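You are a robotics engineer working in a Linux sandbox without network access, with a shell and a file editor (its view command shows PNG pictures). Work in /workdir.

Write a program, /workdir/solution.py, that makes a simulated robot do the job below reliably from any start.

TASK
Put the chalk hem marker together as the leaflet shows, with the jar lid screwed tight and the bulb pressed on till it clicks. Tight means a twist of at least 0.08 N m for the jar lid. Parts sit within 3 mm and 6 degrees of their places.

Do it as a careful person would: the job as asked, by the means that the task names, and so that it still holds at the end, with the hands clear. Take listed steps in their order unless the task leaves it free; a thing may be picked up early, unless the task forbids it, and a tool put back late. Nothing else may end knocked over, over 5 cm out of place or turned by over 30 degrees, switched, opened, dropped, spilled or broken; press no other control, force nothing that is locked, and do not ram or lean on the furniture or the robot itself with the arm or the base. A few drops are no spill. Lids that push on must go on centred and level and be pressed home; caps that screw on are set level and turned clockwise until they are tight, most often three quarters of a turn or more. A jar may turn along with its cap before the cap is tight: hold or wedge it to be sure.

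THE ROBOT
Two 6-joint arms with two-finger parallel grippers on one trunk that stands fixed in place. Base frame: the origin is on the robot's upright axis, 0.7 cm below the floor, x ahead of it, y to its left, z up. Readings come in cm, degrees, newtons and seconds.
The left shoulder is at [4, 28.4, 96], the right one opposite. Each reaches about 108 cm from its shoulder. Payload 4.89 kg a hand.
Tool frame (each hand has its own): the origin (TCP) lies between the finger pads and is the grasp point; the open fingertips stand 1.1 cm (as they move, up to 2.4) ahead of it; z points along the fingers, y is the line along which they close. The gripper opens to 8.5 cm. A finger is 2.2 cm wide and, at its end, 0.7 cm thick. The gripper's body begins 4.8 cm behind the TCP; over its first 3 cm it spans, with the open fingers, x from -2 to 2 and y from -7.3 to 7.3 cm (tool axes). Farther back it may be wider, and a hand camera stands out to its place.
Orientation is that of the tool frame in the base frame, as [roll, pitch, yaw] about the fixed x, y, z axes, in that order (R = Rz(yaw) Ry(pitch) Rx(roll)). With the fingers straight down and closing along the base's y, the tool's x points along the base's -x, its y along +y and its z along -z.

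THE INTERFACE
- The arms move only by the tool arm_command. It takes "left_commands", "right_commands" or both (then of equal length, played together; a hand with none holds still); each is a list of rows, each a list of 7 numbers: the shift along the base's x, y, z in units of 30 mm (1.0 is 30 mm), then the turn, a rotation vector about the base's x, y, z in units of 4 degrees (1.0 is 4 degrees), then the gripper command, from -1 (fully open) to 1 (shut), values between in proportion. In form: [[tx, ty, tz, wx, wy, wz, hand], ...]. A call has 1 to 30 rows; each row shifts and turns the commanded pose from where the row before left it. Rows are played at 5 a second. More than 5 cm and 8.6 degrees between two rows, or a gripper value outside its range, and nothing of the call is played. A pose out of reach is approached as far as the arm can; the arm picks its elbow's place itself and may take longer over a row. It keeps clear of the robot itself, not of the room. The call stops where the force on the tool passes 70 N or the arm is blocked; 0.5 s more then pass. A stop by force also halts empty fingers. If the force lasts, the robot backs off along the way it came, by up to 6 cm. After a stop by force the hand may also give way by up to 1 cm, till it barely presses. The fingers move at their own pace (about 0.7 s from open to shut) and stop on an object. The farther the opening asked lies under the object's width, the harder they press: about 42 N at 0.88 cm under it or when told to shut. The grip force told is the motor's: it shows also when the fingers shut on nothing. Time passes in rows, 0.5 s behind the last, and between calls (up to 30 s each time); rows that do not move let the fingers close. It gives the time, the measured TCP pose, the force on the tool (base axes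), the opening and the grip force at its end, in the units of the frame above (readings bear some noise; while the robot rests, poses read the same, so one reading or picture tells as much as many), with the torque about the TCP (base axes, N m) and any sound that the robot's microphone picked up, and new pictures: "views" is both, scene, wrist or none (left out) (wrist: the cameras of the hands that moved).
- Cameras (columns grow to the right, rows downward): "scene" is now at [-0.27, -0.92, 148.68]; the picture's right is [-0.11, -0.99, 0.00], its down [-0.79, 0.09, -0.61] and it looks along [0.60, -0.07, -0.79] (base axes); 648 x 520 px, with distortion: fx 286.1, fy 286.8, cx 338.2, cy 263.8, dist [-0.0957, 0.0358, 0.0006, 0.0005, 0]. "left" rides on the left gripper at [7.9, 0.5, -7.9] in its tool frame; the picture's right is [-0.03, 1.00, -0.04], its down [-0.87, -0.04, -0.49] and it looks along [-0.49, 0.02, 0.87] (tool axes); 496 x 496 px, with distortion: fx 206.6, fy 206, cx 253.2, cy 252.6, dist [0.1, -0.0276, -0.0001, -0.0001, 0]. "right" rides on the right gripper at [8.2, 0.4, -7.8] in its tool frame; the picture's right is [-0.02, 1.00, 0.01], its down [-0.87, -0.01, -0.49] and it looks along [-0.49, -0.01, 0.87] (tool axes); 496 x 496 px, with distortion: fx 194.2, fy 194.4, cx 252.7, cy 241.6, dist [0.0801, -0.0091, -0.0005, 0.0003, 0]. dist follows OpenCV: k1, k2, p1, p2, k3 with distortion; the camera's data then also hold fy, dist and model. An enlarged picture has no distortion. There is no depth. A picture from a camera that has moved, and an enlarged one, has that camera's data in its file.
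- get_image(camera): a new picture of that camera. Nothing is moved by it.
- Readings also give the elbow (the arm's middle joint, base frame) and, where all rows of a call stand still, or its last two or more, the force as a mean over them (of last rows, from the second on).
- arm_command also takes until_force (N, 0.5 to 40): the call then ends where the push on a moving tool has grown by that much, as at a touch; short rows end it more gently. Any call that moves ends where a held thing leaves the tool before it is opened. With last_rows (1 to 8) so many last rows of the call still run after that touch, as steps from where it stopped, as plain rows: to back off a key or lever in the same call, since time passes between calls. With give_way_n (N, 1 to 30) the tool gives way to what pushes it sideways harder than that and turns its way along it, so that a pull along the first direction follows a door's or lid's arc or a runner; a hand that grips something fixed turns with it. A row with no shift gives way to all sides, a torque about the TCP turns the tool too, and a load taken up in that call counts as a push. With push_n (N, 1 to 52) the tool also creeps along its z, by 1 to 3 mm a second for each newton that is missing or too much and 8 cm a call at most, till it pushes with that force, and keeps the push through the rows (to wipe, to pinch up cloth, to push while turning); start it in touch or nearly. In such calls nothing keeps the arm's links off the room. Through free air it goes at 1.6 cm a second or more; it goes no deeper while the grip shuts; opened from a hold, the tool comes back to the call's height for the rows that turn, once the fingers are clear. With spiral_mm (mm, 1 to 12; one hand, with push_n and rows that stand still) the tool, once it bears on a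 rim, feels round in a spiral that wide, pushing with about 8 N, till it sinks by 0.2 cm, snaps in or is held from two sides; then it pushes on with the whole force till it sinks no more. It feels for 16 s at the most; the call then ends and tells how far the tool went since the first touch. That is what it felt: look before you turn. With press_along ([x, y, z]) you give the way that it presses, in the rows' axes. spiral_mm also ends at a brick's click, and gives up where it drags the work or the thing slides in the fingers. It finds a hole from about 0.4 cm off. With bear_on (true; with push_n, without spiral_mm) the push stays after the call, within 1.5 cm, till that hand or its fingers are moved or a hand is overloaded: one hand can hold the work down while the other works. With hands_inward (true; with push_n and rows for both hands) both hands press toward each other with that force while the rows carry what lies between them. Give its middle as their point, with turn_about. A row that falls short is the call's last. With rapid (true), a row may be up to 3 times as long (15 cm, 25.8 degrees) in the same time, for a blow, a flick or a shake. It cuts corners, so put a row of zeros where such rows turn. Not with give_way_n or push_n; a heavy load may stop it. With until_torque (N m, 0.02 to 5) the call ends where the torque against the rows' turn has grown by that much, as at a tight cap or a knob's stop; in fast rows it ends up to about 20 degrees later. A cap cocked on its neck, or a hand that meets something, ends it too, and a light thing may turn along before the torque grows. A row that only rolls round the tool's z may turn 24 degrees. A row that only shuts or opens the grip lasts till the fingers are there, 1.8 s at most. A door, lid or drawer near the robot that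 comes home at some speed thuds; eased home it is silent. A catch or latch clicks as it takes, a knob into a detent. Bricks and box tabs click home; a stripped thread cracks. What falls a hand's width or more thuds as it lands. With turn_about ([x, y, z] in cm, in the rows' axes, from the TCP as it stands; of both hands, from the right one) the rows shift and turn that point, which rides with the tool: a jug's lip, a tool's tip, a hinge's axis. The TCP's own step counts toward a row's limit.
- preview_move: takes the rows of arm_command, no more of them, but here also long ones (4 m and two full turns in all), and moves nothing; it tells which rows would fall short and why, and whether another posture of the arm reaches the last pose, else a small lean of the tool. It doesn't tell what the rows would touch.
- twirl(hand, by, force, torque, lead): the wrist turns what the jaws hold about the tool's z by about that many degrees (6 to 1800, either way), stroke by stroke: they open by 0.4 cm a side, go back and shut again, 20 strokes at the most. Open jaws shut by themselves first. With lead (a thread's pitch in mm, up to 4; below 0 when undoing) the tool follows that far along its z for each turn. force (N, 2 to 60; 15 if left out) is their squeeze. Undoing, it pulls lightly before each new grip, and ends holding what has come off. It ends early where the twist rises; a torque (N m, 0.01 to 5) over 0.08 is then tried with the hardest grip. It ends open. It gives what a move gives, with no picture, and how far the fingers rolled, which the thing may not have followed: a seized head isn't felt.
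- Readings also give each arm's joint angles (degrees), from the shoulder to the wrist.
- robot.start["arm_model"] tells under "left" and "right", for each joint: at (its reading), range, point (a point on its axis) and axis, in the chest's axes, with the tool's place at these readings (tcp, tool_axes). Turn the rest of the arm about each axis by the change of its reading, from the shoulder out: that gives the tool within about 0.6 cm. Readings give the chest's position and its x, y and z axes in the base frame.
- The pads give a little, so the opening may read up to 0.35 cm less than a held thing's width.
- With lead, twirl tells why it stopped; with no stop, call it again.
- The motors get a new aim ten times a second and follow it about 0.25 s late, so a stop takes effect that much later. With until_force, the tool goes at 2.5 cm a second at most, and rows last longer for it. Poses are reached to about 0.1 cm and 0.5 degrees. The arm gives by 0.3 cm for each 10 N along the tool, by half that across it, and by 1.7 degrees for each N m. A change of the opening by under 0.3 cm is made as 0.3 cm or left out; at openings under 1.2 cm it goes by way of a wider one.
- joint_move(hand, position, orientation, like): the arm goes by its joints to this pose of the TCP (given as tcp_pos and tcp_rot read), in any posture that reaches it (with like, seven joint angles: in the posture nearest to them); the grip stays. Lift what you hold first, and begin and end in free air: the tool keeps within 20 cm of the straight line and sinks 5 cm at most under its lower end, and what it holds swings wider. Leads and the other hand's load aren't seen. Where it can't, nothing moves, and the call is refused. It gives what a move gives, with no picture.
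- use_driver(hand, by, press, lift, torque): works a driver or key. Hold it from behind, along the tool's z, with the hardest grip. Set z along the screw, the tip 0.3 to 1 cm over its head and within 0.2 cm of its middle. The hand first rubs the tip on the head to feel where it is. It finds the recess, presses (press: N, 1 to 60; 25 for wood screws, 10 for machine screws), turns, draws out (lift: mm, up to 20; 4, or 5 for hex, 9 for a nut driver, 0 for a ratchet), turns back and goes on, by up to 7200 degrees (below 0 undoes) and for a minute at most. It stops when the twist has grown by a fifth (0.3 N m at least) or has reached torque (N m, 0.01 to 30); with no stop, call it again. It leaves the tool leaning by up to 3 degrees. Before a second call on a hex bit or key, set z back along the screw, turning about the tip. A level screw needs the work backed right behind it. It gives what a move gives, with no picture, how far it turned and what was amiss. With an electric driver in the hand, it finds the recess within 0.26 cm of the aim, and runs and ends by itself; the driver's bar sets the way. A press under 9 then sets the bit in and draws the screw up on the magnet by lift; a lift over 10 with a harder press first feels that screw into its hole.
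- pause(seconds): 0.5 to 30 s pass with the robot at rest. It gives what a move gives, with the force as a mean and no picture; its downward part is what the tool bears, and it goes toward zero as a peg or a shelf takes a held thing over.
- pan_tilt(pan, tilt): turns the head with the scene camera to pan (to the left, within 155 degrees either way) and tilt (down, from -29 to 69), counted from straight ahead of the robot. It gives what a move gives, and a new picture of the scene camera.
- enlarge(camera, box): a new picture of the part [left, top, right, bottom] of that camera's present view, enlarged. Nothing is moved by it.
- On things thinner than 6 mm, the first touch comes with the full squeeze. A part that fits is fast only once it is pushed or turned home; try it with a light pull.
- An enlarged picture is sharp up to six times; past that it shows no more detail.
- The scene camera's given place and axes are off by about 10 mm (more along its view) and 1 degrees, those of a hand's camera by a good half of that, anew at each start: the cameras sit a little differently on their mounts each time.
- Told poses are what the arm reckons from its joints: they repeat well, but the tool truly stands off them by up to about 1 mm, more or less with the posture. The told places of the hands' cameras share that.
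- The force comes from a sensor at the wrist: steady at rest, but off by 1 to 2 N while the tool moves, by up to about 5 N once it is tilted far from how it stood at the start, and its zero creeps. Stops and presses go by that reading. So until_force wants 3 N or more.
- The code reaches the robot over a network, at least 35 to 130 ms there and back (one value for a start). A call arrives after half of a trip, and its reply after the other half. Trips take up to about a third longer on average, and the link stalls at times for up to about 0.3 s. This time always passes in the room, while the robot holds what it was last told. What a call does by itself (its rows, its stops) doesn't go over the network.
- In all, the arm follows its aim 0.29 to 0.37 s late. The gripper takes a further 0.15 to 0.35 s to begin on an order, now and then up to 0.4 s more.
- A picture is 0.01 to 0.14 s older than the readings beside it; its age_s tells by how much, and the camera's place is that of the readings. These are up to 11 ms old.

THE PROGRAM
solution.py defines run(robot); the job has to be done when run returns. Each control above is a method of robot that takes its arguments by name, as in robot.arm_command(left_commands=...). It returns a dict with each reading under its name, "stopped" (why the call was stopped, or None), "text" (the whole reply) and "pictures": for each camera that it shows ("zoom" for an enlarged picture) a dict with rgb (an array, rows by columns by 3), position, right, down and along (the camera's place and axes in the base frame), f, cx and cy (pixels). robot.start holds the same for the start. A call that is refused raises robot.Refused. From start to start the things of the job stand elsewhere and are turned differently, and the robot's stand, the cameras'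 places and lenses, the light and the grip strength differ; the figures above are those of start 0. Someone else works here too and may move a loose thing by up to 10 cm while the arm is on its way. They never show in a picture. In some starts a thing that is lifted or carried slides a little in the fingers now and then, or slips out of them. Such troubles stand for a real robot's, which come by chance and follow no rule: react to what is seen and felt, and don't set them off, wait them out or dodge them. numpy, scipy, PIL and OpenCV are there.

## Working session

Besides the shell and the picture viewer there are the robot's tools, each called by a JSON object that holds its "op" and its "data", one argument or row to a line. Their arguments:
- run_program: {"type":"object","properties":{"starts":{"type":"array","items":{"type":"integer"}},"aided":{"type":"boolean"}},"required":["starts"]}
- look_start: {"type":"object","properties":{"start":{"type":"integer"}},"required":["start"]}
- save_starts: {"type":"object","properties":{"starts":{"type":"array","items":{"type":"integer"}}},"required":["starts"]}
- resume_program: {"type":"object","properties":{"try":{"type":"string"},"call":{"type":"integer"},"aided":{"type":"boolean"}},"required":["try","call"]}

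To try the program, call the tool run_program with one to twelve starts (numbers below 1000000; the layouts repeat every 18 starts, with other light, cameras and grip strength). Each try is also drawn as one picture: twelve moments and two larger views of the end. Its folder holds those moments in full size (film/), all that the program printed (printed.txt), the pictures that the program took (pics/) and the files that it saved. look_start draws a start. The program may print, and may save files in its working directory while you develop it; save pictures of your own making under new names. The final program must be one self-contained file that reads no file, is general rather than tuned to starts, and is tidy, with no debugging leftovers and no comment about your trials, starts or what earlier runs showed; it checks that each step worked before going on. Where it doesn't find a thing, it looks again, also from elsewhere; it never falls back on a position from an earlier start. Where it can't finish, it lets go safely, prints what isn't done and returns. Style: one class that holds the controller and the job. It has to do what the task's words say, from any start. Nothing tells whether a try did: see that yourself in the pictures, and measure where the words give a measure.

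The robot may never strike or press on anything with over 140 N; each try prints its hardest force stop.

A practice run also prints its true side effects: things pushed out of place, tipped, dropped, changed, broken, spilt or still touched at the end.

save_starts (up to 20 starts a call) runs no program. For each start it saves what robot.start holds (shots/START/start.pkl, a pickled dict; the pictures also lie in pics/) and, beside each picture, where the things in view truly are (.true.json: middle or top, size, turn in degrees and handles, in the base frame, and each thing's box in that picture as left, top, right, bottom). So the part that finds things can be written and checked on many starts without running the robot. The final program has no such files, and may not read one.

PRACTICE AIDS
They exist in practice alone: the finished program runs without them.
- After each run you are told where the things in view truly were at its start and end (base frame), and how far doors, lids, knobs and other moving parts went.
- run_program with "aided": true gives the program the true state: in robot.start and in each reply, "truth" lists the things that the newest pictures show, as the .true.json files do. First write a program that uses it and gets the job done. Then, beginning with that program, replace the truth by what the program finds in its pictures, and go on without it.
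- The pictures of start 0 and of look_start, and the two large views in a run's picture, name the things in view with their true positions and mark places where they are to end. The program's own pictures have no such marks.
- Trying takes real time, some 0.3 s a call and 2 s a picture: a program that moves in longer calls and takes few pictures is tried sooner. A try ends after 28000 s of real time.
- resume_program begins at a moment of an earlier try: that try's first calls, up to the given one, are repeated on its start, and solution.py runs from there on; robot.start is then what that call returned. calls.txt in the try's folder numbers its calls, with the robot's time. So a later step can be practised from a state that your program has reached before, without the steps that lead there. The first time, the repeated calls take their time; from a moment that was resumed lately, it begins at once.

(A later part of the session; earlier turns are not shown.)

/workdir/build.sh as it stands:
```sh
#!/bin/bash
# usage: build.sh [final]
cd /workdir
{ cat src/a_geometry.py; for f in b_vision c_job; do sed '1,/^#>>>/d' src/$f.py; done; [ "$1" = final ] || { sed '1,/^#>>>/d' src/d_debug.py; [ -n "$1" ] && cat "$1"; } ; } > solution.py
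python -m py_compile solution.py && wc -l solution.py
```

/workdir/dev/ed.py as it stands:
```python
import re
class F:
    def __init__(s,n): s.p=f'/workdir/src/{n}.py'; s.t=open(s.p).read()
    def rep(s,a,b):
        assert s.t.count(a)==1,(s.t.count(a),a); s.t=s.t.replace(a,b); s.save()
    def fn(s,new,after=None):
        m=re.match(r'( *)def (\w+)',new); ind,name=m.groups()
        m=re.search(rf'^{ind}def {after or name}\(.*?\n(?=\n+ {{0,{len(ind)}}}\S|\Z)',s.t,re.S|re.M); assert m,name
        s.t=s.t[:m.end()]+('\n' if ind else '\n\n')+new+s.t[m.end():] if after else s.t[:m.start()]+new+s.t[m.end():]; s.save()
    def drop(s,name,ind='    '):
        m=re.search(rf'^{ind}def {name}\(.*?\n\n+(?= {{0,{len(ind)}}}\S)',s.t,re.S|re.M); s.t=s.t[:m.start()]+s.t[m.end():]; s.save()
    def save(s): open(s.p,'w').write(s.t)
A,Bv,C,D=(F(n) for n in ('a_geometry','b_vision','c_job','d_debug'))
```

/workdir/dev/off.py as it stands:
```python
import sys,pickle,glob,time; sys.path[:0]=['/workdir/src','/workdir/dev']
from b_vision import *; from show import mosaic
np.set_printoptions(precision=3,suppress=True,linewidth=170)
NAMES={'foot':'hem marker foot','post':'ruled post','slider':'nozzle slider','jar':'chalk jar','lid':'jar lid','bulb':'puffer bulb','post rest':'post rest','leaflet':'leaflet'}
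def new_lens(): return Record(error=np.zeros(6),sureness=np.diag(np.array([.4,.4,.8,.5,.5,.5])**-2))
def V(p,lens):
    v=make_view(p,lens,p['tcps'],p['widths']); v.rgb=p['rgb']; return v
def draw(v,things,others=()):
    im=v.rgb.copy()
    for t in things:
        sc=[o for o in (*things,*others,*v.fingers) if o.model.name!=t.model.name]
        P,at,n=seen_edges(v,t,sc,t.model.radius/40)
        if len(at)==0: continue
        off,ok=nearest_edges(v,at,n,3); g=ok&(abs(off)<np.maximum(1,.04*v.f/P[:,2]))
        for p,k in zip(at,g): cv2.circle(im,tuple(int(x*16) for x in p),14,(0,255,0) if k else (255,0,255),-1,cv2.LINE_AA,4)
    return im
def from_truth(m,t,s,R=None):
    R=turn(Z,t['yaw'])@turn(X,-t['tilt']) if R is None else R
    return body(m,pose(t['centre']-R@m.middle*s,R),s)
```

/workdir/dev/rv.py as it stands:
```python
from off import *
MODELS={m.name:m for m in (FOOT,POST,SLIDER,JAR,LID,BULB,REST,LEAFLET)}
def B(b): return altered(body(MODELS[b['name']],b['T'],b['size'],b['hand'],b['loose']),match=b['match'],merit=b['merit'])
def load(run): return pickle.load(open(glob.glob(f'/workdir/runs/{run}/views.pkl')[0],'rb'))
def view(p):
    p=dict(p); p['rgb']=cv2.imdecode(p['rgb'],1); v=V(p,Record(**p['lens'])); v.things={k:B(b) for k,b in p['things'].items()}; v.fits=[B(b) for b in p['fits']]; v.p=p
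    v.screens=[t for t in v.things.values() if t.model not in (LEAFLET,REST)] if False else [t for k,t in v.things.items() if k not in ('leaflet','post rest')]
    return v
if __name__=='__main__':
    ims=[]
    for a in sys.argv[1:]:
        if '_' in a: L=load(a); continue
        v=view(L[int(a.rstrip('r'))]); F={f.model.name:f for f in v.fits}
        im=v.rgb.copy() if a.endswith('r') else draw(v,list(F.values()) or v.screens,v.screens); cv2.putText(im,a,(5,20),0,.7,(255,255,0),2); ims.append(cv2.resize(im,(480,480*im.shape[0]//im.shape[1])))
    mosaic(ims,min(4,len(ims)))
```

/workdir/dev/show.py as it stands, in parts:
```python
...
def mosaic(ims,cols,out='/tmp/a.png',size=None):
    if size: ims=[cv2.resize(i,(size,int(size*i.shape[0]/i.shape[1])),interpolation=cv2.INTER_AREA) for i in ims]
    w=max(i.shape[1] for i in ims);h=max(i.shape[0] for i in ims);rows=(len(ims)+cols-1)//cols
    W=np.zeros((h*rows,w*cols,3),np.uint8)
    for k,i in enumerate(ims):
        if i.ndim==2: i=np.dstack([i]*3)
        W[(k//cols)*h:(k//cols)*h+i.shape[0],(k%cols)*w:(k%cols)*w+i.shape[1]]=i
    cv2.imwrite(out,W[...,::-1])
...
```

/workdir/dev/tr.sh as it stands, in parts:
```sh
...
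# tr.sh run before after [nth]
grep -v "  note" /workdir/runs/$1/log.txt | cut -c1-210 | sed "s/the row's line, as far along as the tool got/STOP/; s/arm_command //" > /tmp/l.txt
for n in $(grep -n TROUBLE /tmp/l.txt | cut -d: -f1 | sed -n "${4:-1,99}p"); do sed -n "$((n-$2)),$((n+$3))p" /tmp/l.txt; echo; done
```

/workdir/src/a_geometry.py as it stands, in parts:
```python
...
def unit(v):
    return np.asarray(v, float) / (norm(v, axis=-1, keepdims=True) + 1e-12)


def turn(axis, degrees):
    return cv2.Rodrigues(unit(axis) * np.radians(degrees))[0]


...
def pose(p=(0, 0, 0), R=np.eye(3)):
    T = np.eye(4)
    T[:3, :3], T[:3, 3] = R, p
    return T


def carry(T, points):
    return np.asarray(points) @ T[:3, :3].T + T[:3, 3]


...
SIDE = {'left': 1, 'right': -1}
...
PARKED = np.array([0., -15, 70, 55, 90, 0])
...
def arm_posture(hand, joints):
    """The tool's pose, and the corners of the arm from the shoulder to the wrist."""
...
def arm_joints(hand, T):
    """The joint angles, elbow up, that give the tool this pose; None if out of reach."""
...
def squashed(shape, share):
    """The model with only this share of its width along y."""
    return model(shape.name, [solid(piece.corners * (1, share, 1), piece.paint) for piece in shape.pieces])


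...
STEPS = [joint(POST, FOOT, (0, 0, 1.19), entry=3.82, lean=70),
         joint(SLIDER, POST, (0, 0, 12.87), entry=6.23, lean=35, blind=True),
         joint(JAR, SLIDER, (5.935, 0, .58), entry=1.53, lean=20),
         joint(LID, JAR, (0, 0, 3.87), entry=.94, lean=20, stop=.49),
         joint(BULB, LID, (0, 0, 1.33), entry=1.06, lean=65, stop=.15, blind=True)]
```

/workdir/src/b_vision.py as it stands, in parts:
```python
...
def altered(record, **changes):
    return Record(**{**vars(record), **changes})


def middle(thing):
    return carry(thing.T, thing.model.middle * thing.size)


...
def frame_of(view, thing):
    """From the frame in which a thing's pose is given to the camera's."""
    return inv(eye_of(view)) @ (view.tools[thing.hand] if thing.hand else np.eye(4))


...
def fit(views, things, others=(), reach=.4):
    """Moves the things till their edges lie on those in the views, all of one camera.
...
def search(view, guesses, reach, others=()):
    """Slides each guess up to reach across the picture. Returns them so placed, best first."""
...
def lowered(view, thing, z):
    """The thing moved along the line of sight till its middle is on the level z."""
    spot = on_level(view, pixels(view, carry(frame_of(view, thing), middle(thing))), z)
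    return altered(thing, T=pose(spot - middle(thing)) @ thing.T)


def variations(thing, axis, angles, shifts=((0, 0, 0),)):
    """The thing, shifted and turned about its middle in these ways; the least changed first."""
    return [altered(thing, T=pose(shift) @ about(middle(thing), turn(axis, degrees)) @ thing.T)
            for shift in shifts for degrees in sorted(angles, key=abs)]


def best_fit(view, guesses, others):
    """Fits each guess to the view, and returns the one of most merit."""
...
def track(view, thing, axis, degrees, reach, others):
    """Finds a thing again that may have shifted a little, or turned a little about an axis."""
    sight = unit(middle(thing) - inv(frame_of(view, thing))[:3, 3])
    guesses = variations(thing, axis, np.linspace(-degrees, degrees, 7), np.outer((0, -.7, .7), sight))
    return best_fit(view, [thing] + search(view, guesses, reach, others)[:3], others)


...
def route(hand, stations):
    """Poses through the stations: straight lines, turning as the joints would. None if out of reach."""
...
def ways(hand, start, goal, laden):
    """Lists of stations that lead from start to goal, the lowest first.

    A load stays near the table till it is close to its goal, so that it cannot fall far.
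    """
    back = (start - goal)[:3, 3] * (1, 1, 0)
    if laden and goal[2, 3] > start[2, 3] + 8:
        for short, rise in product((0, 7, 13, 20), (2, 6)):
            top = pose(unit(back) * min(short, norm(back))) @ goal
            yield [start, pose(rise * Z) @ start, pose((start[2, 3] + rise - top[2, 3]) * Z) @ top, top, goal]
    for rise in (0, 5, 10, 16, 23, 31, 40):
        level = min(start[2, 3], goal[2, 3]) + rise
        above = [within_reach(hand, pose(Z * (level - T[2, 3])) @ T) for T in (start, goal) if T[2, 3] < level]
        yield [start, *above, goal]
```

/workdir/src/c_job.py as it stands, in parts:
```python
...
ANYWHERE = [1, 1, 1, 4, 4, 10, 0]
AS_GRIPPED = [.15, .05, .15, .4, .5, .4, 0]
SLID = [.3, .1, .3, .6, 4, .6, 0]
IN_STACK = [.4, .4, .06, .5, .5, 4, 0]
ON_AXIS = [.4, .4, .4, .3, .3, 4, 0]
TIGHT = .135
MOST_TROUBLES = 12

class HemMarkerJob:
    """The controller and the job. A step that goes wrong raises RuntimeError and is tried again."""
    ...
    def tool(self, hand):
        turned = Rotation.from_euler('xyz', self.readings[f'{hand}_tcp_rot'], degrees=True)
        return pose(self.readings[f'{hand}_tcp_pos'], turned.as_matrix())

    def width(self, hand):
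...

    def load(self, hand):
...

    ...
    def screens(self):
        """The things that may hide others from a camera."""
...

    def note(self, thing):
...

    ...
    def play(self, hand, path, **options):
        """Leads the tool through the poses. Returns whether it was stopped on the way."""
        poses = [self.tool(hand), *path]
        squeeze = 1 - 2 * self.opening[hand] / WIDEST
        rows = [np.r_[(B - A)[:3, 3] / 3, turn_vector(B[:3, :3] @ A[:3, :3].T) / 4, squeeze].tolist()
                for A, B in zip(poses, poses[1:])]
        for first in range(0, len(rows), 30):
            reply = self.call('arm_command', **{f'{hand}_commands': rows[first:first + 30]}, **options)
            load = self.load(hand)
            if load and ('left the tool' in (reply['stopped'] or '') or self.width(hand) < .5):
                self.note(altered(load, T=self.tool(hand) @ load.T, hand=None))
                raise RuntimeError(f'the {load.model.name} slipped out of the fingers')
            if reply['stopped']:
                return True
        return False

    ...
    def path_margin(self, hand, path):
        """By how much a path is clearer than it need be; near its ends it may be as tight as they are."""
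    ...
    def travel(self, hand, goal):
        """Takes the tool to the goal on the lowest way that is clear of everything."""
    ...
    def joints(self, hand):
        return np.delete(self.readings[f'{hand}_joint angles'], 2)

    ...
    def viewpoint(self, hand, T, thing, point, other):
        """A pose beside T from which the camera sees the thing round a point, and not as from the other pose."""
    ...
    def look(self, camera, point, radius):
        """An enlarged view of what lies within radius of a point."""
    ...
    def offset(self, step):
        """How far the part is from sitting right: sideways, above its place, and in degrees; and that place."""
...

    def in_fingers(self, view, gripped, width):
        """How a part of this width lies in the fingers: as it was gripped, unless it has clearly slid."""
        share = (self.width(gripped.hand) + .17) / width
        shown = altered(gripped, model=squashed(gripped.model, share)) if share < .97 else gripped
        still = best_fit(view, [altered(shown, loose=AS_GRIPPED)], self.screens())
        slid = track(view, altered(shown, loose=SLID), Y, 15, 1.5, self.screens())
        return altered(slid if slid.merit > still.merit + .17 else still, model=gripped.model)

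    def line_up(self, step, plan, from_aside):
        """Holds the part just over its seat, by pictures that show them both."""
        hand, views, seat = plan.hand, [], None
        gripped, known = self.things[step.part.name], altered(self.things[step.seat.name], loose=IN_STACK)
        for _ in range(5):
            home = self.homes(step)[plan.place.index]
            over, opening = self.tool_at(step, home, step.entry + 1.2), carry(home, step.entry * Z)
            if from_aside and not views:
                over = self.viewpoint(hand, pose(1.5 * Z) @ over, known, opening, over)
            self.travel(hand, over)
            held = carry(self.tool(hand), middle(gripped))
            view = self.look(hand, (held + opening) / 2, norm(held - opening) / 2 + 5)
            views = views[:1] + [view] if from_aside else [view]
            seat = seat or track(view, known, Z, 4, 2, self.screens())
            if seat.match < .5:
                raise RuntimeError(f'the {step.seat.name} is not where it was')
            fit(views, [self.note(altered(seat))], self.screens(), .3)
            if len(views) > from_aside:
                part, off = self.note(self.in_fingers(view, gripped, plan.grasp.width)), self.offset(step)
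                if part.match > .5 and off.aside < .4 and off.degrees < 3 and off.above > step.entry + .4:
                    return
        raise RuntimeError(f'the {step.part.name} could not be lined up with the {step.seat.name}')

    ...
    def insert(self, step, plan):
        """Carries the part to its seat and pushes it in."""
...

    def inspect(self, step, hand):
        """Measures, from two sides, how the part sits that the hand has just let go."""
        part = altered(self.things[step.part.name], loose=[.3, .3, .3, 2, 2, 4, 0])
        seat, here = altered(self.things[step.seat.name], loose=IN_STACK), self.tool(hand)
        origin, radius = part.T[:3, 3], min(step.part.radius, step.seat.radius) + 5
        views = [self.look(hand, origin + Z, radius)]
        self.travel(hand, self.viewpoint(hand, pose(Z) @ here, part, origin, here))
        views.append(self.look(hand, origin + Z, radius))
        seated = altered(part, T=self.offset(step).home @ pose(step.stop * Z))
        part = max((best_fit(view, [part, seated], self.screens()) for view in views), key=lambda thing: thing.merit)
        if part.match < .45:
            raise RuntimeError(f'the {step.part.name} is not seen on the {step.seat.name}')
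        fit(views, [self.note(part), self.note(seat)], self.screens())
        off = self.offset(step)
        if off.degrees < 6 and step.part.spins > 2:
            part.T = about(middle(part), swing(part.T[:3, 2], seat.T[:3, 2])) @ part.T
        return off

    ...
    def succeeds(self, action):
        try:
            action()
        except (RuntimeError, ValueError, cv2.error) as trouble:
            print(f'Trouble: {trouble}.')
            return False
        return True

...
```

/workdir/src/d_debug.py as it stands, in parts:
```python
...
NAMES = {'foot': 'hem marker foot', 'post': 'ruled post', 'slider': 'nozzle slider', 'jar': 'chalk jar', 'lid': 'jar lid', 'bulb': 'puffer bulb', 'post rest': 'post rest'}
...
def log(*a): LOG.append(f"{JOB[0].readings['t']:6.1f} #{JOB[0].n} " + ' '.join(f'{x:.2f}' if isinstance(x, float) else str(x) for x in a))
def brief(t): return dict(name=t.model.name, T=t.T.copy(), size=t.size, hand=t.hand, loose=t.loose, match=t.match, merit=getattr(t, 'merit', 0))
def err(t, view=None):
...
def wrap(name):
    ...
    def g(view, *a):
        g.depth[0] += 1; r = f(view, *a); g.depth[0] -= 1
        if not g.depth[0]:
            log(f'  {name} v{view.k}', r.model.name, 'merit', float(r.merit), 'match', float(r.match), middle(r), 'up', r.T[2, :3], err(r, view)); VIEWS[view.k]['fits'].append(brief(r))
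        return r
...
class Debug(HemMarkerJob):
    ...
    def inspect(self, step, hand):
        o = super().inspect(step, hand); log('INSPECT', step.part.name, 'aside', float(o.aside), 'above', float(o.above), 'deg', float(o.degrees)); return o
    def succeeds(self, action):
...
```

```bash
cd /workdir && python dev/rv.py 015_start114 56 57 61 61r; grep -v "  note" runs/015_start114/log.txt | cut -c1-210 | sed "s/the row's line, as far along as the tool got/STOP/; s/arm_command //" | awk '$1>215 && $1<252'; ls runs/015_start110; sed -n 86,100p runs/015_start110/log.txt
```

```text
 219.8 #117   track v55 foot merit 1.96 match 0.96 [53.79 12.71 76.9 ] up [0. 0. 1.] err [-0.01  0.01 -0.  ] tilt 0.2/0 yaw 12.6/13.0
 219.8 #117   best_fit v55 post merit 1.45 match 0.81 [-0.43  0.01  2.06] up [ 0.   -0.71 -0.71] err [-0.05  0.12  0.1 ] tilt 0.2/2 yaw 12.2/-168.0
 219.8 #117   track v55 post merit 1.36 match 0.74 [-0.4  -0.    2.04] up [-0.   -0.7  -0.71] err [-0.07  0.14  0.09] tilt 0.2/2 yaw 12.2/-168.0
 219.8 #117 enter post  cpu 56
 224.8 #119     {'until_force': 5}   [50.4  13.73 89.46] F [0.4, -1.1, 2.6] M [0.08, 0.4, -0.22] w 1.73 above 3.14 aside 0.05  
 224.8 #119 sink post  cpu 56
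 227.0 #120     {'until_force': 7}  STOP  [50.42 13.74 88.09] F [1.7, -0.3, 0.9] M [0.29, 0.21, -0.16] w 1.73 above 1.77 aside 0.10  
 228.4 #121     {'until_force': 5}  STOP  [50.42 13.74 88.08] F [2.1, -0.1, 1.5] M [0.15, 0.15, -0.31] w 1.73 above 1.75 aside 0.08  
 230.8 #122     {'push_n': 10}   [50.41 13.79 87.84] F [1.0, 0.5, 6.6] M [0.08, 0.18, -0.29] w 1.73 above 1.51 aside 0.08  
 233.3 #124     {'until_force': 7}  STOP  [50.42 13.76 87.74] F [1.4, 1.0, 1.5] M [0.18, 0.19, -0.27] w 1.73 above 1.41 aside 0.08  
 235.1 #125     {'until_force': 5}  STOP  [50.39 13.77 87.58] F [1.8, 0.3, 2.7] M [0.19, 0.18, -0.28] w 1.73 above 1.25 aside 0.07  
 237.4 #126     {'push_n': 10}   [50.42 13.81 87.44] F [-1.2, 2.9, 10.0] M [0.11, 0.32, -0.25] w 1.73 above 1.11 aside 0.11  
 239.9 #128     {'until_force': 7}  STOP  [50.41 13.8  87.42] F [1.4, 0.3, 2.0] M [0.18, 0.2, -0.23] w 1.73 above 1.09 aside 0.11  
 241.2 #129     {'until_force': 5}  STOP  [50.41 13.8  87.42] F [1.1, 0.3, 2.6] M [0.14, 0.21, -0.23] w 1.73 above 1.09 aside 0.11  
 243.6 #130     {'push_n': 10}   [50.42 13.82 87.34] F [-1.0, 2.8, 7.2] M [0.13, 0.32, -0.21] w 1.73 above 1.01 aside 0.11  
 244.8 #131 let_go   cpu 56
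 251.3 #136   best_fit v56 post merit 1.62 match 0.83 [50.73 12.08 85.25] up [ 0.   -0.02  1.  ] err [-0.07  0.08  0.15] tilt 1.2/0 yaw 12.7/-167.0
 251.3 #136   best_fit v57 post merit 1.61 match 0.81 [50.75 12.1  85.25] up [ 0.   -0.02  1.  ] err [-0.05  0.1   0.15] tilt 1.2/0 yaw 12.3/-167.0
 251.3 #136 INSPECT post aside 0.45 above 0.11 deg 2.48
calls.txt
film
film.png
log.txt
pics
printed.txt
solution.py
views.pkl
 167.5 #83   best_fit v35 post merit 1.62 match 0.84 [61.07 13.02 83.65] up [-0.    0.01  1.  ] err [ 0.07  0.02 -0.05] tilt 0.7/0 yaw 34.0/34.0
 167.5 #83   note post  [61.07 13.02 83.65] match 0.84 size 1.005 err [ 0.07  0.02 -0.05] tilt 0.7/0 yaw 34.0/34.0
 167.5 #83   note foot  [58.36 11.34 75.45] match 0.94 size 1.005 err [-0.04  0.04 -0.05] tilt 0.3/0 yaw -146.7/-147.0
 167.5 #83 INSPECT post aside 0.04 above -0.06 deg 1.26
 167.5 #83 TROUBLE the right arm has no clear way 3.00 3.31
 167.5 #83 let_go   cpu 41
 172.0 #85 TROUBLE the right arm has no clear way 3.00 3.31
 172.0 #85 let_go   cpu 41
 176.1 #87 TROUBLE the right arm has no clear way 3.00 3.31
 176.1 #87 let_go   cpu 42
 180.2 #89 TROUBLE the right arm has no clear way 3.00 3.31
 180.2 #89 TROUBLE the right arm has no clear way 3.00 3.31
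```

View /tmp/a.png

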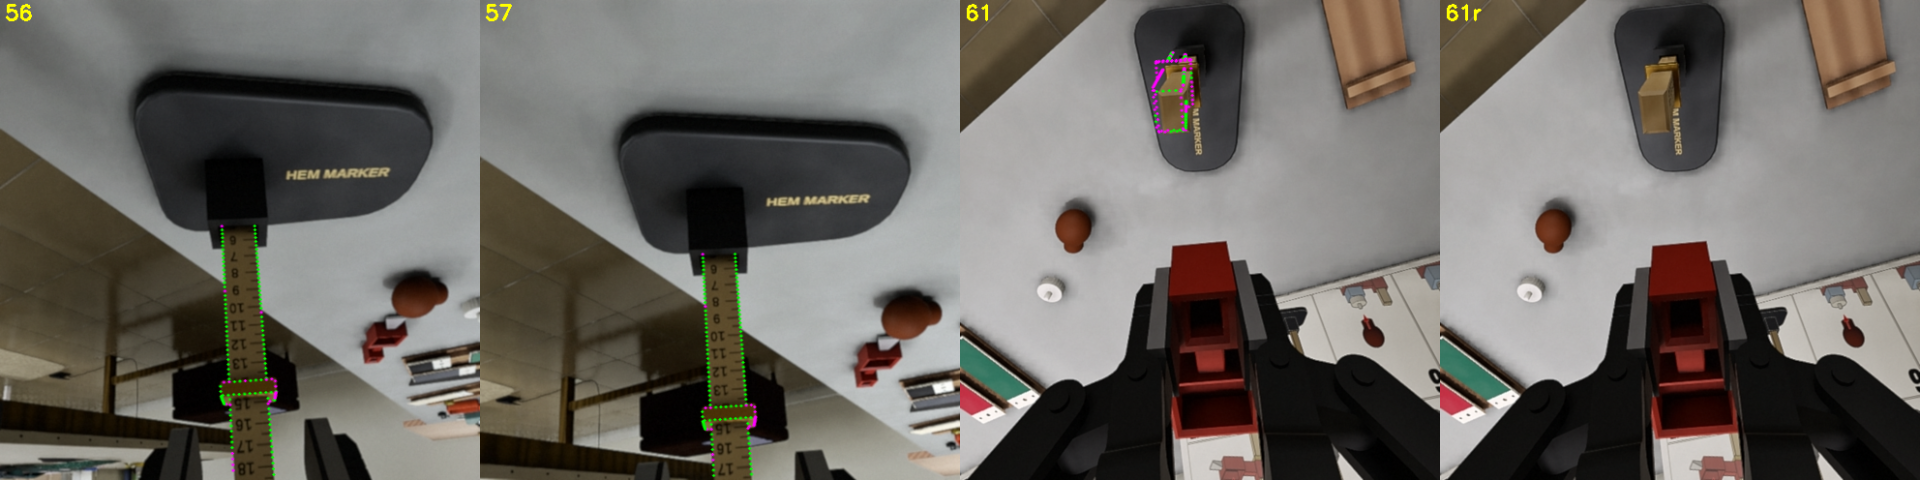

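```bash
cd /workdir/dev && cat > job.py <<'E'
from rv import *
from c_job import *
import c_job
def job_at(v):
    j=HemMarkerJob.__new__(HemMarkerJob); p=v.p
    j.things=dict(v.things); j.table=p['table']; j.size=p['size']; j.room=None; j.decoys=[]; j.readings={}
    for h in SIDE: put(j,h,p['tcps'][h],p['widths'][h])
    j.mounts={h:pose([8,.4,-7.9],np.c_[[0,1,0],[-.87,0,-.49],[-.49,0,.87]]) for h in SIDE}
    j.opening=dict(p['widths'])
    return j
def put(j,h,T,w=None):
    j.readings[h+'_tcp_pos']=T[:3,3]; j.readings[h+'_tcp_rot']=Rotation.from_matrix(T[:3,:3]).as_euler('xyz',degrees=True)
    if w is not None: j.readings[h+'_width']=w
    q=arm_joints(h,T); j.readings[h+'_joint angles']=np.insert(q if q is not None else PARKED,2,0)
E
python - <<'E'
from job import *
L=load('015_start110'); v=view(L[35]); j=job_at(v); h='right'
s=j.tool(h); g=arm_posture(h,PARKED)[0]
print(s,arm_joints(h,s),g)
for st in ways(h,s,g,None):
    p=route(h,st); print([np.round(T[:3,3]) for T in st], [arm_joints(h,T) for T in st], None if p is None else j.path_margin(h,[s]+p))
E
```

```text
[[-0.285  0.835  0.471 52.02 ]
 [ 0.42   0.551 -0.721 17.67 ]
 [-0.862 -0.007 -0.507 89.27 ]
 [ 0.     0.     0.     1.   ]] [ 56.71   60.945  43.045  69.85  142.182 130.171] [[ -1.      0.     -0.     37.111]
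 [  0.      1.      0.    -28.6  ]
 [  0.      0.     -1.    135.336]
 [  0.      0.      0.      1.   ]]
[array([52., 18., 89.]), array([ 37., -29., 135.])] [array([ 56.71 ,  60.945,  43.045,  69.85 , 142.182, 130.171]), array([  0., -15.,  70.,  55.,  90.,   0.])] -1.6582182651422777
[array([52., 18., 89.]), array([52., 18., 94.]), array([ 37., -29., 135.])] [array([ 56.71 ,  60.945,  43.045,  69.85 , 142.182, 130.171]), array([ 56.71 ,  58.957,  39.482,  64.299, 142.182, 130.171]), array([  0., -15.,  70.,  55.,  90.,   0.])] -3.8830234441204947
[array([52., 18., 89.]), array([52., 18., 99.]), array([ 37., -29., 135.])] [array([ 56.71 ,  60.945,  43.045,  69.85 , 142.182, 130.171]), array([ 56.71 ,  57.928,  34.123,  57.911, 142.182, 130.171]), array([  0., -15.,  70.,  55.,  90.,   0.])] -6.202547485273328
[array([52., 18., 89.]), array([ 52.,  18., 105.]), array([ 37., -29., 135.])] [array([ 56.71 ,  60.945,  43.045,  69.85 , 142.182, 130.171]), array([ 56.71 ,  58.717,  23.815,  48.392, 142.182, 130.171]), array([  0., -15.,  70.,  55.,  90.,   0.])] -8.948189494281072
[array([52., 18., 89.]), array([ 51.,  16., 112.]), array([ 37., -29., 135.])] [array([ 56.71 ,  60.945,  43.045,  69.85 , 142.182, 130.171]), array([ 56.817,  56.873,  16.9  ,  39.519, 142.122, 130.315]), array([  0., -15.,  70.,  55.,  90.,   0.])] -12.563858164365897
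[array([52., 18., 89.]), array([ 48.,  13., 120.]), array([ 37., -29., 135.])] [array([ 56.71 ,  60.945,  43.045,  69.85 , 142.182, 130.171]), array([ 57.047,  52.351,  13.151,  31.004, 141.992, 130.623]), array([  0., -15.,  70.,  55.,  90.,   0.])] -16.32956550543219
[array([52., 18., 89.]), array([ 44.,   7., 129.]), array([ 37., -29., 135.])] [array([ 56.71 ,  60.945,  43.045,  69.85 , 142.182, 130.171]), array([ 57.511,  42.691,  16.553,  24.261, 141.728, 131.24 ]), array([  0., -15.,  70.,  55.,  90.,   0.])] -13.192552212650888
```

```bash
cd /workdir && grep -n "TROUBLE" runs/015_start111/log.txt; grep -v "  note" runs/015_start111/log.txt | cut -c1-200 | grep -A14 "line_up jar" | head -24
```

```text
112: 211.7 #103 TROUBLE the jar is not where it was 3.28 4.80
158: 259.8 #132 TROUBLE the jar could not be lined up with the slider 3.28 3.17
 246.3 #122 line_up jar   cpu 54
 251.2 #124   track v50 slider merit 1.14 match 0.76 [ 66.24 -15.64  88.42] up [-0.02 -0.    1.  ] err [0.04 0.06 0.02] tilt 1.4/1 yaw -174.7/-175.0
 251.2 #124   best_fit v50 jar merit 0.65 match 0.41 [-0.07  0.04  1.85] up [ 0.01  0.   -1.  ] err [-0.02  0.01  1.45] tilt 1.6/3 yaw -175.0/95.0
 251.2 #124   track v50 jar merit 1.31 match 0.69 [ 0.39 -0.09  2.77] up [-0.09  0.01 -1.  ] err [-0.45 -0.14  0.52] tilt 4.1/3 yaw -175.1/95.0
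 253.4 #126   best_fit v51 jar merit 0.71 match 0.42 [-0.09  0.05  1.9 ] up [ 0.01  0.   -1.  ] err [-0.23  0.03  1.42] tilt 7.0/2 yaw -174.5/95.0
 253.4 #126   track v51 jar merit 1.12 match 0.55 [ 1.25 -0.12  2.46] up [-0.26  0.   -0.97] err [-1.47 -0.26  0.72] tilt 8.4/2 yaw -174.6/95.0
 255.4 #128   best_fit v52 jar merit 0.67 match 0.37 [-0.06  0.05  1.93] up [ 0.01  0.   -1.  ] err [-0.46  0.01  1.25] tilt 17.1/12 yaw -174.7/95.0
 255.4 #128   track v52 jar merit 1.26 match 0.62 [ 0.23 -0.02  2.92] up [ 0.05  0.01 -1.  ] err [-0.46 -0.06  0.23] tilt 19.3/12 yaw -174.8/95.0
 257.6 #130   best_fit v53 jar merit 0.73 match 0.44 [-0.06  0.05  1.88] up [ 0.01  0.   -1.  ] err [0.   0.05 1.4 ] tilt 0.9/6 yaw -174.5/95.0
 257.6 #130   track v53 jar merit 1.28 match 0.61 [ 0.69 -0.09  2.79] up [-0.24  0.   -0.97] err [-0.74 -0.17  0.51] tilt 15.4/6 yaw -174.7/95.0
 259.8 #132   best_fit v54 jar merit 0.63 match 0.31 [-0.07  0.04  1.93] up [ 0.01  0.   -1.  ] err [-0.38 -0.01  1.32] tilt 15.8/11 yaw -174.6/96.0
 259.8 #132   track v54 jar merit 1.33 match 0.68 [ 0.12 -0.04  2.83] up [-0.05  0.01 -1.  ] err [-0.32 -0.09  0.4 ] tilt 12.6/11 yaw -174.8/96.0
 259.8 #132 TROUBLE the jar could not be lined up with the slider 3.28 3.17
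 261.9 #133 put_down   cpu 56
 270.5 #135     arm_command {'until_force': 6}  the row's line, as far along as the tool got  [ 71.19 -38.04  79.03] F [0.2, -0.1, 0.0] M [-0.02, 0.0, 0.0] w 3.17 above -13.86 aside 23.19  
--
 303.5 #152 line_up jar   cpu 60
 309.4 #154   track v60 slider merit 1.14 match 0.76 [ 66.24 -15.61  88.4 ] up [-0.02 -0.    1.  ] err [ 0.04  0.09 -0.  ] tilt 1.4/1 yaw -174.7/-175.0
 309.4 #154   best_fit v60 jar merit 1.60 match 0.92 [-0.   -0.01  2.25] up [ 0.01 -0.   -1.  ] err [-0.04  0.05  0.12] tilt 0.9/1 yaw 5.4/-175.0
 309.4 #154   track v60 jar merit 1.68 match 0.95 [-0.09 -0.01  2.38] up [ 0.03 -0.   -1.  ] err [ 0.05  0.05 -0.01] tilt 0.5/1 yaw 5.4/-175.0
 309.4 #154 enter jar  cpu 61
 314.1 #156     arm_command {'until_force': 5}   [ 64.57 -15.77  93.07] F [0.4, -0.7, -0.6] M [0.09, 0.07, 0.0] w 3.17 above 0.82 aside 0.08  
 314.1 #156 sink jar  cpu 61
 317.1 #157     arm_command {'until_force': 5}  the row's line, as far along as the tool got  [ 64.55 -15.79  92.17] F [-0.1, -0.4, 0.2] M [0.04, 0.03, 0.01] w 3.17 above -0.08 aside 0.03  
```

```bash
cd /workdir/dev && python - <<'E'
from job import *
L=load('015_start111'); ims=[]
def track2(view, thing, axis, degrees, reach, others, depths):
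    sight = unit(middle(thing) - inv(frame_of(view, thing))[:3, 3])
    out=[thing]
    for d in depths:
        out.append(search(view, variations(thing, axis, np.linspace(-degrees, degrees, 7), [d*sight]), reach, others)[0])
    for g in out[1:]:
        f=best_fit(view,[g],others); print('   ',middle(g),round(g.score,2),'->',middle(f),f.T[2,:3],round(f.match,2),round(f.merit,2))
    return best_fit(view,out,others)
g0=view(L[50]).things['jar']
for k in (50,51,53,60):
    v=view(L[k]); g=altered(g0 if k<60 else v.things['jar'],loose=[.6,.1,.6,.6,4,.6,0])
    t=track2(v,g,Y,15,1.5,v.screens,(-.5,0,.5,1,1.5))
    tr=v.p['truth']['chalk jar']; print(k,carry(v.tools[t.hand],middle(t))-tr['centre'],t.match,t.merit, 'true in tool',carry(inv(v.tools[t.hand]),tr['centre']))
    ims.append(draw(v,[t],v.screens))
mosaic(ims,4)
E
```

```text
    [ 0.886 -0.255  1.789] 0.5 -> [ 0.741 -0.172  1.863] [ 0.035  0.006 -0.999] 0.47 0.94
    [ 1.182 -0.313  2.405] 0.58 -> [ 1.121 -0.228  2.518] [-0.221  0.002 -0.975] 0.38 0.97
    [ 0.873 -0.054  2.804] 0.61 -> [ 0.943 -0.089  2.788] [-0.285  0.006 -0.959] 0.47 1.05
    [ 0.177 -0.029  3.044] 0.65 -> [0.219 0.015 3.178] [ 0.113  0.01  -0.994] 0.56 1.23
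    [-0.271 -0.025  3.378] 0.76 -> [-0.127  0.011  3.272] [-0.082  0.012 -0.997] 0.93 1.71
50 [0.056 0.005 0.031] 0.9298245614035088 1.7140403222789014 true in tool [-0.07   0.011  3.302]
    [ 1.632 -0.314  2.071] 0.57 -> [ 1.645 -0.322  1.843] [-0.128  0.004 -0.992] 0.45 0.94
    [ 1.19  -0.179  2.414] 0.65 -> [ 1.247 -0.117  2.458] [-0.256  0.003 -0.967] 0.54 1.12
    [ 0.872 -0.054  2.803] 0.64 -> [ 1.14  -0.086  2.64 ] [-0.289  0.002 -0.957] 0.52 1.12
    [ 0.175 -0.031  3.042] 0.68 -> [ 0.218 -0.01   3.196] [ 0.094  0.012 -0.995] 0.51 1.19
    [-0.275 -0.028  3.374] 0.74 -> [-0.123  0.032  3.344] [-0.083  0.011 -0.996] 0.91 1.69
51 [-0.032  0.027 -0.009] 0.907103825136612 1.6888747581597707 true in tool [-0.153  0.002  3.339]
    [1.662 0.215 2.109] 0.55 -> [1.729 0.209 2.15 ] [-0.185  0.012 -0.983] 0.53 1.0
    [1.453 0.065 2.527] 0.56 -> [1.452 0.058 2.618] [-0.272 -0.002 -0.962] 0.48 1.01
    [ 0.748 -0.044  2.756] 0.66 -> [ 0.72  -0.08   2.808] [-0.201  0.002 -0.979] 0.62 1.24
    [ 0.423 -0.051  3.135] 0.7 -> [ 0.551 -0.046  3.111] [-0.237  0.001 -0.971] 0.65 1.3
    [ 0.346 -0.079  3.609] 0.75 -> [ 0.5   -0.04   3.238] [-0.251  0.001 -0.968] 0.6 1.26
53 [-0.622 -0.113  0.183] 0.651685393258427 1.3047436903093235 true in tool [-0.082  0.008  3.279]
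    [ 0.938 -0.314  1.787] 0.57 -> [ 0.859 -0.247  1.954] [ 0.137  0.001 -0.991] 0.49 1.05
    [ 0.745 -0.201  2.225] 0.61 -> [ 0.676 -0.192  2.264] [ 0.173  0.001 -0.985] 0.56 1.15
    [-0.192 -0.026  2.38 ] 0.7 -> [-0.077 -0.009  2.36 ] [ 0.026 -0.001 -1.   ] 0.95 1.68
    [-0.516 -0.035  2.76 ] 0.75 -> [-0.081 -0.01   2.366] [ 0.027 -0.001 -1.   ] 0.94 1.68
    [-0.212  0.037  3.386] 0.83 -> [ 0.001 -0.017  3.158] [ 0.293  0.    -0.956] 0.61 1.33
60 [0.037 0.05  0.013] 0.9464285714285714 1.6808442906846128 true in tool [-0.035 -0.056  2.371]
```

View /tmp/a.png

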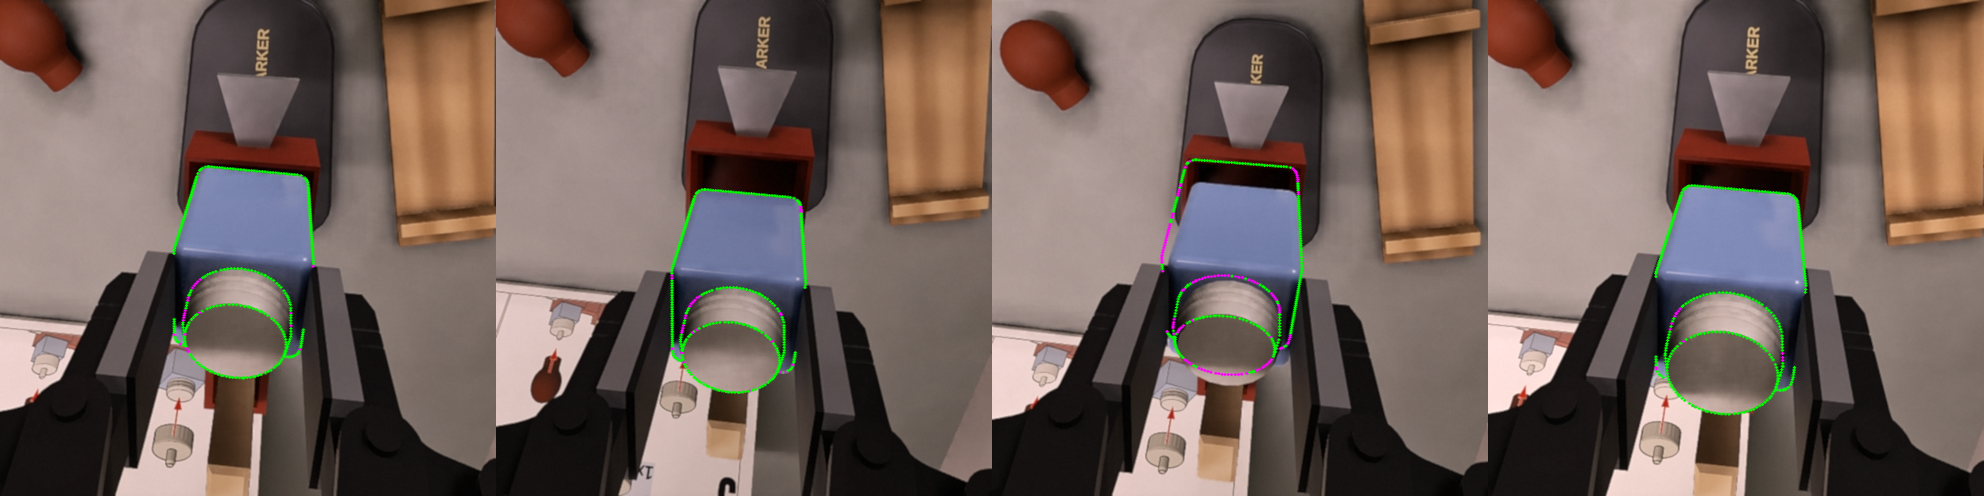

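```bash
cd /workdir/dev && python - <<'E'
from ed import *
Bv.fn('''def track_level(view, thing, others):
    """Finds a thing again that stands at a known height but may be a little to one side."""
    shifts = [(x, y, 0) for x, y in product((0, -.5, .5), repeat=2)]
    guesses = search(view, variations(thing, Z, (-3, 0, 3), shifts), 1.5, others)[:3]
    return best_fit(view, [thing] + [lowered(view, guess, middle(thing)[2]) for guess in guesses], others)
''',after='track')
Bv.rep('''        yield [start, *above, goal]
''','''        yield [start, *above, goal]
    for far, end, yaw, rise in product((10, 20), (start, goal), range(0, 360, 60), (1, 0)):
        yield [start, pose(far * (turn(Z, yaw) @ X + rise * Z)) @ end, goal]
''')
Bv.rep('''from start to goal, the lowest first.''','''from start to goal: the lowest first, detours last.''')
C.fn('''    def in_fingers(self, view, gripped, width):
        """How a part of this width lies in the fingers: as it was gripped, unless it has clearly slid."""
        share, down = (self.width(gripped.hand) + .17) / width, -self.tool(gripped.hand)[2, :3]
        shown = altered(gripped, model=squashed(gripped.model, share)) if share < .97 else gripped
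        still = best_fit(view, [altered(shown, loose=AS_GRIPPED)], self.screens())
        guesses = [self.load(gripped.hand).T] + [pose(fall * down) @ gripped.T for fall in (.6, 1.2, 1.8)]
        slid = max((track(view, altered(shown, T=T, loose=SLID), Y, 15, 1.5, self.screens()) for T in guesses),
                   key=lambda thing: thing.merit)
        return altered(slid if slid.merit > still.merit + .17 else still, model=gripped.model)
''')
C.rep("seat = seat or track(view, known, Z, 4, 2, self.screens())","seat = seat or track_level(view, known, self.screens())")
C.fn('''    def inspect(self, step, hand):
        """Measures, from two sides, how the part sits that the hand has just let go."""
        part, here = self.things[step.part.name], self.tool(hand)
        origin, radius = part.T[:3, 3], min(step.part.radius, step.seat.radius) + 5
        views = [self.look(hand, origin + Z, radius)]
        self.travel(hand, self.viewpoint(hand, pose(Z) @ here, part, origin, here))
        views.append(self.look(hand, origin + Z, radius))
        fit(views, [self.note(altered(self.things[step.seat.name], loose=IN_STACK))], self.screens(), .3)
        off = self.offset(step)
        poses = [off.home @ pose(height * Z) for height in (0, step.stop, off.above, step.entry)]
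        upright = agreed(views, [altered(part, T=T, loose=ON_AXIS) for T in poses], self.screens())
        askew = agreed(views, [altered(part, T=T, loose=ANYWHERE) for T in poses + [part.T]], self.screens())
        if self.note(askew if askew.match > upright.match + .1 else upright).match < .45:
            raise RuntimeError(f'the {step.part.name} is not seen on the {step.seat.name}')
        return self.offset(step)
''')
Bv.fn('''def agreed(views, guesses, others):
    """Fits each guess to all the views at once, and returns the one that they bear out best."""
    fitted = [altered(guess) for guess in guesses]
    for thing in fitted:
        fit(views, [thing], others)
    return max(fitted, key=lambda thing: thing.match)
''',after='best_fit')
C.rep("except (RuntimeError, ValueError, cv2.error) as trouble:","except Exception as trouble:")
D.rep("o = super().inspect(step, hand); log('INSPECT', step.part.name, 'aside', float(o.aside), 'above', float(o.above), 'deg', float(o.degrees)); return o",
 "o = super().inspect(step, hand); t = self.things[step.part.name]; log('INSPECT', step.part.name, f'v{len(VIEWS) - 1}', 'aside', float(o.aside), 'above', float(o.above), 'deg', float(o.degrees), 'match', float(t.match), 'ASKEW' if t.loose is ANYWHERE else '', err(t)); VIEWS[-1]['fits'].append(brief(t)); VIEWS[-2]['fits'].append(brief(t)); return o")
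E
cat > insp.py <<'E'
from job import *
import re
for run in sys.argv[1:]:
    L=load(run); lines=open(f'/workdir/runs/{run}/log.txt').read().splitlines()
    for i,l in enumerate(lines):
        if 'INSPECT' not in l: continue
        name=l.split()[3]; k=[int(m) for x in lines[i-6:i+1] for m in re.findall(r' v(\d+) ',x)][-1]
        vs=[view(L[k-1]),view(L[k])]; vs[0].lens=vs[1].lens; j=job_at(vs[1]); it=iter(vs)
        j.look=lambda *a: next(it); j.travel=lambda *a:None; j.viewpoint=lambda *a:None
        st=[s for s in STEPS if s.part.name==name][0]; t0=time.time(); o=j.inspect(st,vs[1].p['cam']); t=j.things[name]; tr=vs[1].p['truth'].get(NAMES[name]); s=j.things[st.seat.name]; ts=vs[1].p['truth'].get(NAMES[st.seat.name])
        print(run[-3:],k,name,f'aside {o.aside:.2f} above {o.above:.2f} deg {o.degrees:.1f} match {t.match:.2f} {s.match:.2f}','ASKEW'*(t.loose is ANYWHERE),tr and (middle(t)-tr['centre']).round(2),ts and (middle(s)-ts['centre']).round(2),'| old',' '.join(l.split()[5::2][:3]),f'{time.time()-t0:.1f}s')
E
python insp.py 015_start108 015_start111 015_start113 015_start114 015_start115 014_start112
```

```text
108 29 post aside 0.06 above -0.02 deg 0.9 match 0.89 0.85  [-0.09  0.08  0.12] [-0.06  0.04  0.01] | old 0.01 -0.04 1.08 0.5s
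108 36 slider aside 0.02 above 0.52 deg 0.7 match 0.81 0.73  [ 0.08 -0.05 -0.  ] [ 0.02 -0.07 -0.58] | old 0.04 0.61 1.67 1.0s
108 42 slider aside 0.04 above 0.52 deg 0.8 match 0.79 0.71  [ 0.03 -0.03 -0.02] [-0.02 -0.06 -0.58] | old 0.06 0.63 1.89 1.0s
108 48 slider aside 0.01 above 0.32 deg 0.2 match 0.77 0.75  [ 0.03 -0.06 -0.15] [-0.03 -0.06 -0.56] | old 0.07 0.57 1.54 1.0s
108 54 slider aside 0.03 above 0.43 deg 0.6 match 0.80 0.74  [ 0.05 -0.03 -0.09] [-0.03 -0.05 -0.56] | old 0.06 0.54 1.29 1.0s
108 60 slider aside 0.04 above 0.49 deg 1.2 match 0.79 0.75  [ 0.04 -0.01 -0.03] [-0.03 -0.04 -0.55] | old 0.06 0.61 1.67 1.0s
111 32 post aside 0.30 above 3.97 deg 1.3 match 0.88 0.82  [-0.03 -0.05  4.01] [-0.04 -0.11 -0.11] | old 0.16 -0.00 1.61 0.5s
111 39 slider aside 0.07 above -0.14 deg 0.6 match 0.85 0.68  [-0.07  0.07 -0.03] [-0.1   0.07 -0.04] | old 0.11 -0.01 1.72 1.1s
111 62 jar aside 0.17 above 0.05 deg 0.1 match 0.90 0.79  [-0.08  0.08  0.17] [ 0.04  0.04 -0.16] | old 0.20 0.08 0.47 0.8s
111 68 lid aside 0.02 above 0.61 deg 0.0 match 0.79 0.85  [-0.04 -0.06  0.21] [-0.02 -0.05  0.24] | old 0.01 0.59 0.49 1.1s
111 72 lid aside 0.04 above -0.07 deg 0.1 match 0.78 0.87  [-0.06  0.01  0.13] [-0.09  0.07  0.23] | old 0.03 -0.06 0.55 1.1s
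111 79 bulb aside 0.04 above -0.14 deg 0.2 match 0.66 0.68  [-0.13  0.05 -0.08] [-0.11  0.21  0.05] | old 0.09 -0.15 0.86 0.8s
113 29 post aside 0.36 above -0.01 deg 0.4 match 0.86 0.77  [-0.19 -0.08 -0.04] [-0.04 -0.14 -0.1 ] | old 0.29 -0.01 0.66 0.4s
113 43 slider aside 0.04 above -0.13 deg 1.2 match 0.62 0.75  [-0.04 -0.13 -0.1 ] [-0.06 -0.09 -0.01] | old 0.07 0.13 2.51 1.1s
113 49 jar aside 0.05 above -0.16 deg 0.2 match 0.88 0.86  [-0.06 -0.17  0.15] [ 0.   -0.06  0.03] | old 0.04 -0.13 0.41 0.8s
113 55 lid aside 0.05 above 0.38 deg 0.1 match 0.78 0.90  [-0.02  0.01  0.05] [-0.04  0.04  0.2 ] | old 0.04 0.38 0.37 1.0s
113 59 lid aside 0.01 above -0.14 deg 0.1 match 0.83 0.89  [-0.12 -0.02  0.03] [-0.06 -0.03  0.2 ] | old 0.02 -0.15 0.12 1.0s
113 66 bulb aside 0.11 above 0.00 deg 0.2 match 0.69 0.66  [-0.12 -0.09 -0.08] [-0.04 -0.02 -0.01] | old 0.06 0.03 1.46 0.8s
114 57 post aside 0.03 above 3.79 deg 0.5 match 0.89 0.80  [-0.1   0.2   3.88] [-0.05  0.12  0.04] | old 0.45 0.11 2.48 0.4s
115 28 post aside 0.19 above 3.97 deg 2.8 match 0.85 0.70  [-0.02  0.2   4.02] [-0.08  0.07 -0.05] | old 0.07 -0.01 2.92 0.4s
115 35 slider aside 0.03 above -0.16 deg 0.8 match 0.68 0.80  [-0.    0.08 -0.01] [-0.03  0.09  0.07] | old 0.06 0.02 2.11 1.0s
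115 41 jar aside 0.08 above -0.09 deg 0.1 match 0.95 0.63  [0.07 0.11 0.21] [0.05 0.12 0.04] | old 0.16 -0.02 0.86 0.8s
115 55 lid aside 0.01 above 0.45 deg 0.1 match 0.85 0.92  [-0.08 -0.03  0.2 ] [-0.08  0.02  0.21] | old 0.01 0.45 0.55 1.0s
115 59 lid aside 0.01 above -0.02 deg 0.0 match 0.73 0.91  [-0.04  0.08  0.21] [-0.05  0.03  0.19] | old 0.01 -0.02 0.34 1.0s
115 66 bulb aside 0.23 above 0.37 deg 0.1 match 0.66 0.55  [ 0.08  0.04 -0.  ] [ 0.04 -0.14 -0.37] | old 0.21 0.38 0.77 0.8sTraceback (most recent call last):
  File "/workdir/dev/insp.py", line 7, in <module>
    name=l.split()[3]; k=[int(m) for x in lines[i-6:i+1] for m in re.findall(r' v(\d+) ',x)][-1]
                         ~~~~~~~~~~~~~~~~~~~~~~~~~~~~~~~~~~~~~~~~~~~~~~~~~~~~~~~~~~~~~~~~~~~^^^^
IndexError: list index out of range
```

```bash
cd /workdir/dev && python - <<'E'
from ed import *
Bv.drop('agreed','')
Bv.fn('''def best_fit(views, guesses, others):
    """Fits each guess to the views, and returns the one of most merit."""
    fitted = [altered(guess) for guess in guesses]
    for thing in fitted:
        fit(views, [thing], others)
        thing.merit = thing.match + np.mean([search(view, [thing], 0, others)[0].score for view in views])
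    return max(fitted, key=lambda thing: thing.merit)
''')
Bv.t=Bv.t.replace("return best_fit(view, ","return best_fit([view], "); Bv.save()
C.rep("still = best_fit(view, ","still = best_fit([view], ")
C.rep('''        poses = [off.home @ pose(height * Z) for height in (0, step.stop, off.above, step.entry)]
        upright = agreed(views, [altered(part, T=T, loose=ON_AXIS) for T in poses], self.screens())
        askew = agreed(views, [altered(part, T=T, loose=ANYWHERE) for T in poses + [part.T]], self.screens())
        if self.note(askew if askew.match > upright.match + .1 else upright).match < .45:
''','''        poses = [off.home @ pose(height * Z) for height in (0, step.stop, off.above)]
        upright = best_fit(views, [altered(part, T=T, loose=SEATED) for T in poses], self.screens())
        askew = best_fit(views, [altered(part, T=T, loose=ANYWHERE) for T in poses + [part.T]], self.screens())
        if self.note(askew if askew.merit > upright.merit + .15 else upright).match < .45:
''')
C.rep("ON_AXIS = [.4, .4, .4, .3, .3, 4, 0]\n","ON_AXIS = [.4, .4, .4, .3, .3, 4, 0]\nSEATED = [.15, .15, .4, .3, .3, .4, 0]\n")
D.rep("        if not g.depth[0]:\n","        if isinstance(view, list): view = view[-1]\n        if not g.depth[0]:\n")
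E
python insp.py 015_start111 015_start113 015_start114 015_start115 | grep -v " lid "; cd .. && ./build.sh
```

```text
111 32 post aside 0.25 above -0.01 deg 0.1 match 0.88 0.82  [-0.02 -0.04  0.03] [-0.04 -0.11 -0.11] | old 0.16 -0.00 1.61 0.5s
111 39 slider aside 0.07 above -0.14 deg 0.6 match 0.85 0.68  [-0.07  0.07 -0.03] [-0.1   0.07 -0.04] | old 0.11 -0.01 1.72 1.0s
111 62 jar aside 0.17 above 0.05 deg 0.1 match 0.90 0.79  [-0.08  0.08  0.17] [ 0.04  0.04 -0.16] | old 0.20 0.08 0.47 0.7s
111 79 bulb aside 0.04 above -0.14 deg 0.2 match 0.65 0.68  [-0.14  0.05 -0.07] [-0.11  0.21  0.05] | old 0.09 -0.15 0.86 0.7s
113 29 post aside 0.30 above -0.02 deg 0.1 match 0.85 0.77  [-0.14 -0.08 -0.05] [-0.04 -0.14 -0.1 ] | old 0.29 -0.01 0.66 0.4s
113 43 slider aside 0.04 above -0.12 deg 1.1 match 0.62 0.75  [-0.04 -0.13 -0.09] [-0.06 -0.09 -0.01] | old 0.07 0.13 2.51 0.9s
113 49 jar aside 0.05 above -0.16 deg 0.1 match 0.88 0.86  [-0.06 -0.17  0.15] [ 0.   -0.06  0.03] | old 0.04 -0.13 0.41 0.7s
113 66 bulb aside 0.11 above 0.00 deg 0.2 match 0.70 0.66  [-0.11 -0.09 -0.08] [-0.04 -0.02 -0.01] | old 0.06 0.03 1.46 0.7s
114 57 post aside 0.02 above 0.05 deg 0.1 match 0.86 0.80  [-0.08  0.17  0.14] [-0.05  0.12  0.04] | old 0.45 0.11 2.48 0.4s
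115 28 post aside 0.18 above -0.03 deg 0.1 match 0.82 0.70  [-0.    0.23  0.03] [-0.08  0.07 -0.05] | old 0.07 -0.01 2.92 0.5s
115 35 slider aside 0.03 above -0.17 deg 0.8 match 0.67 0.80  [-0.01  0.08 -0.01] [-0.03  0.09  0.07] | old 0.06 0.02 2.11 0.9s
115 41 jar aside 0.08 above -0.10 deg 0.1 match 0.95 0.63  [0.06 0.11 0.21] [0.05 0.12 0.04] | old 0.16 -0.02 0.86 0.8s
115 66 bulb aside 0.23 above 0.37 deg 0.1 match 0.67 0.55  [ 0.08  0.03 -0.01] [ 0.04 -0.14 -0.37] | old 0.21 0.38 0.77 0.8s
1595 solution.py
```

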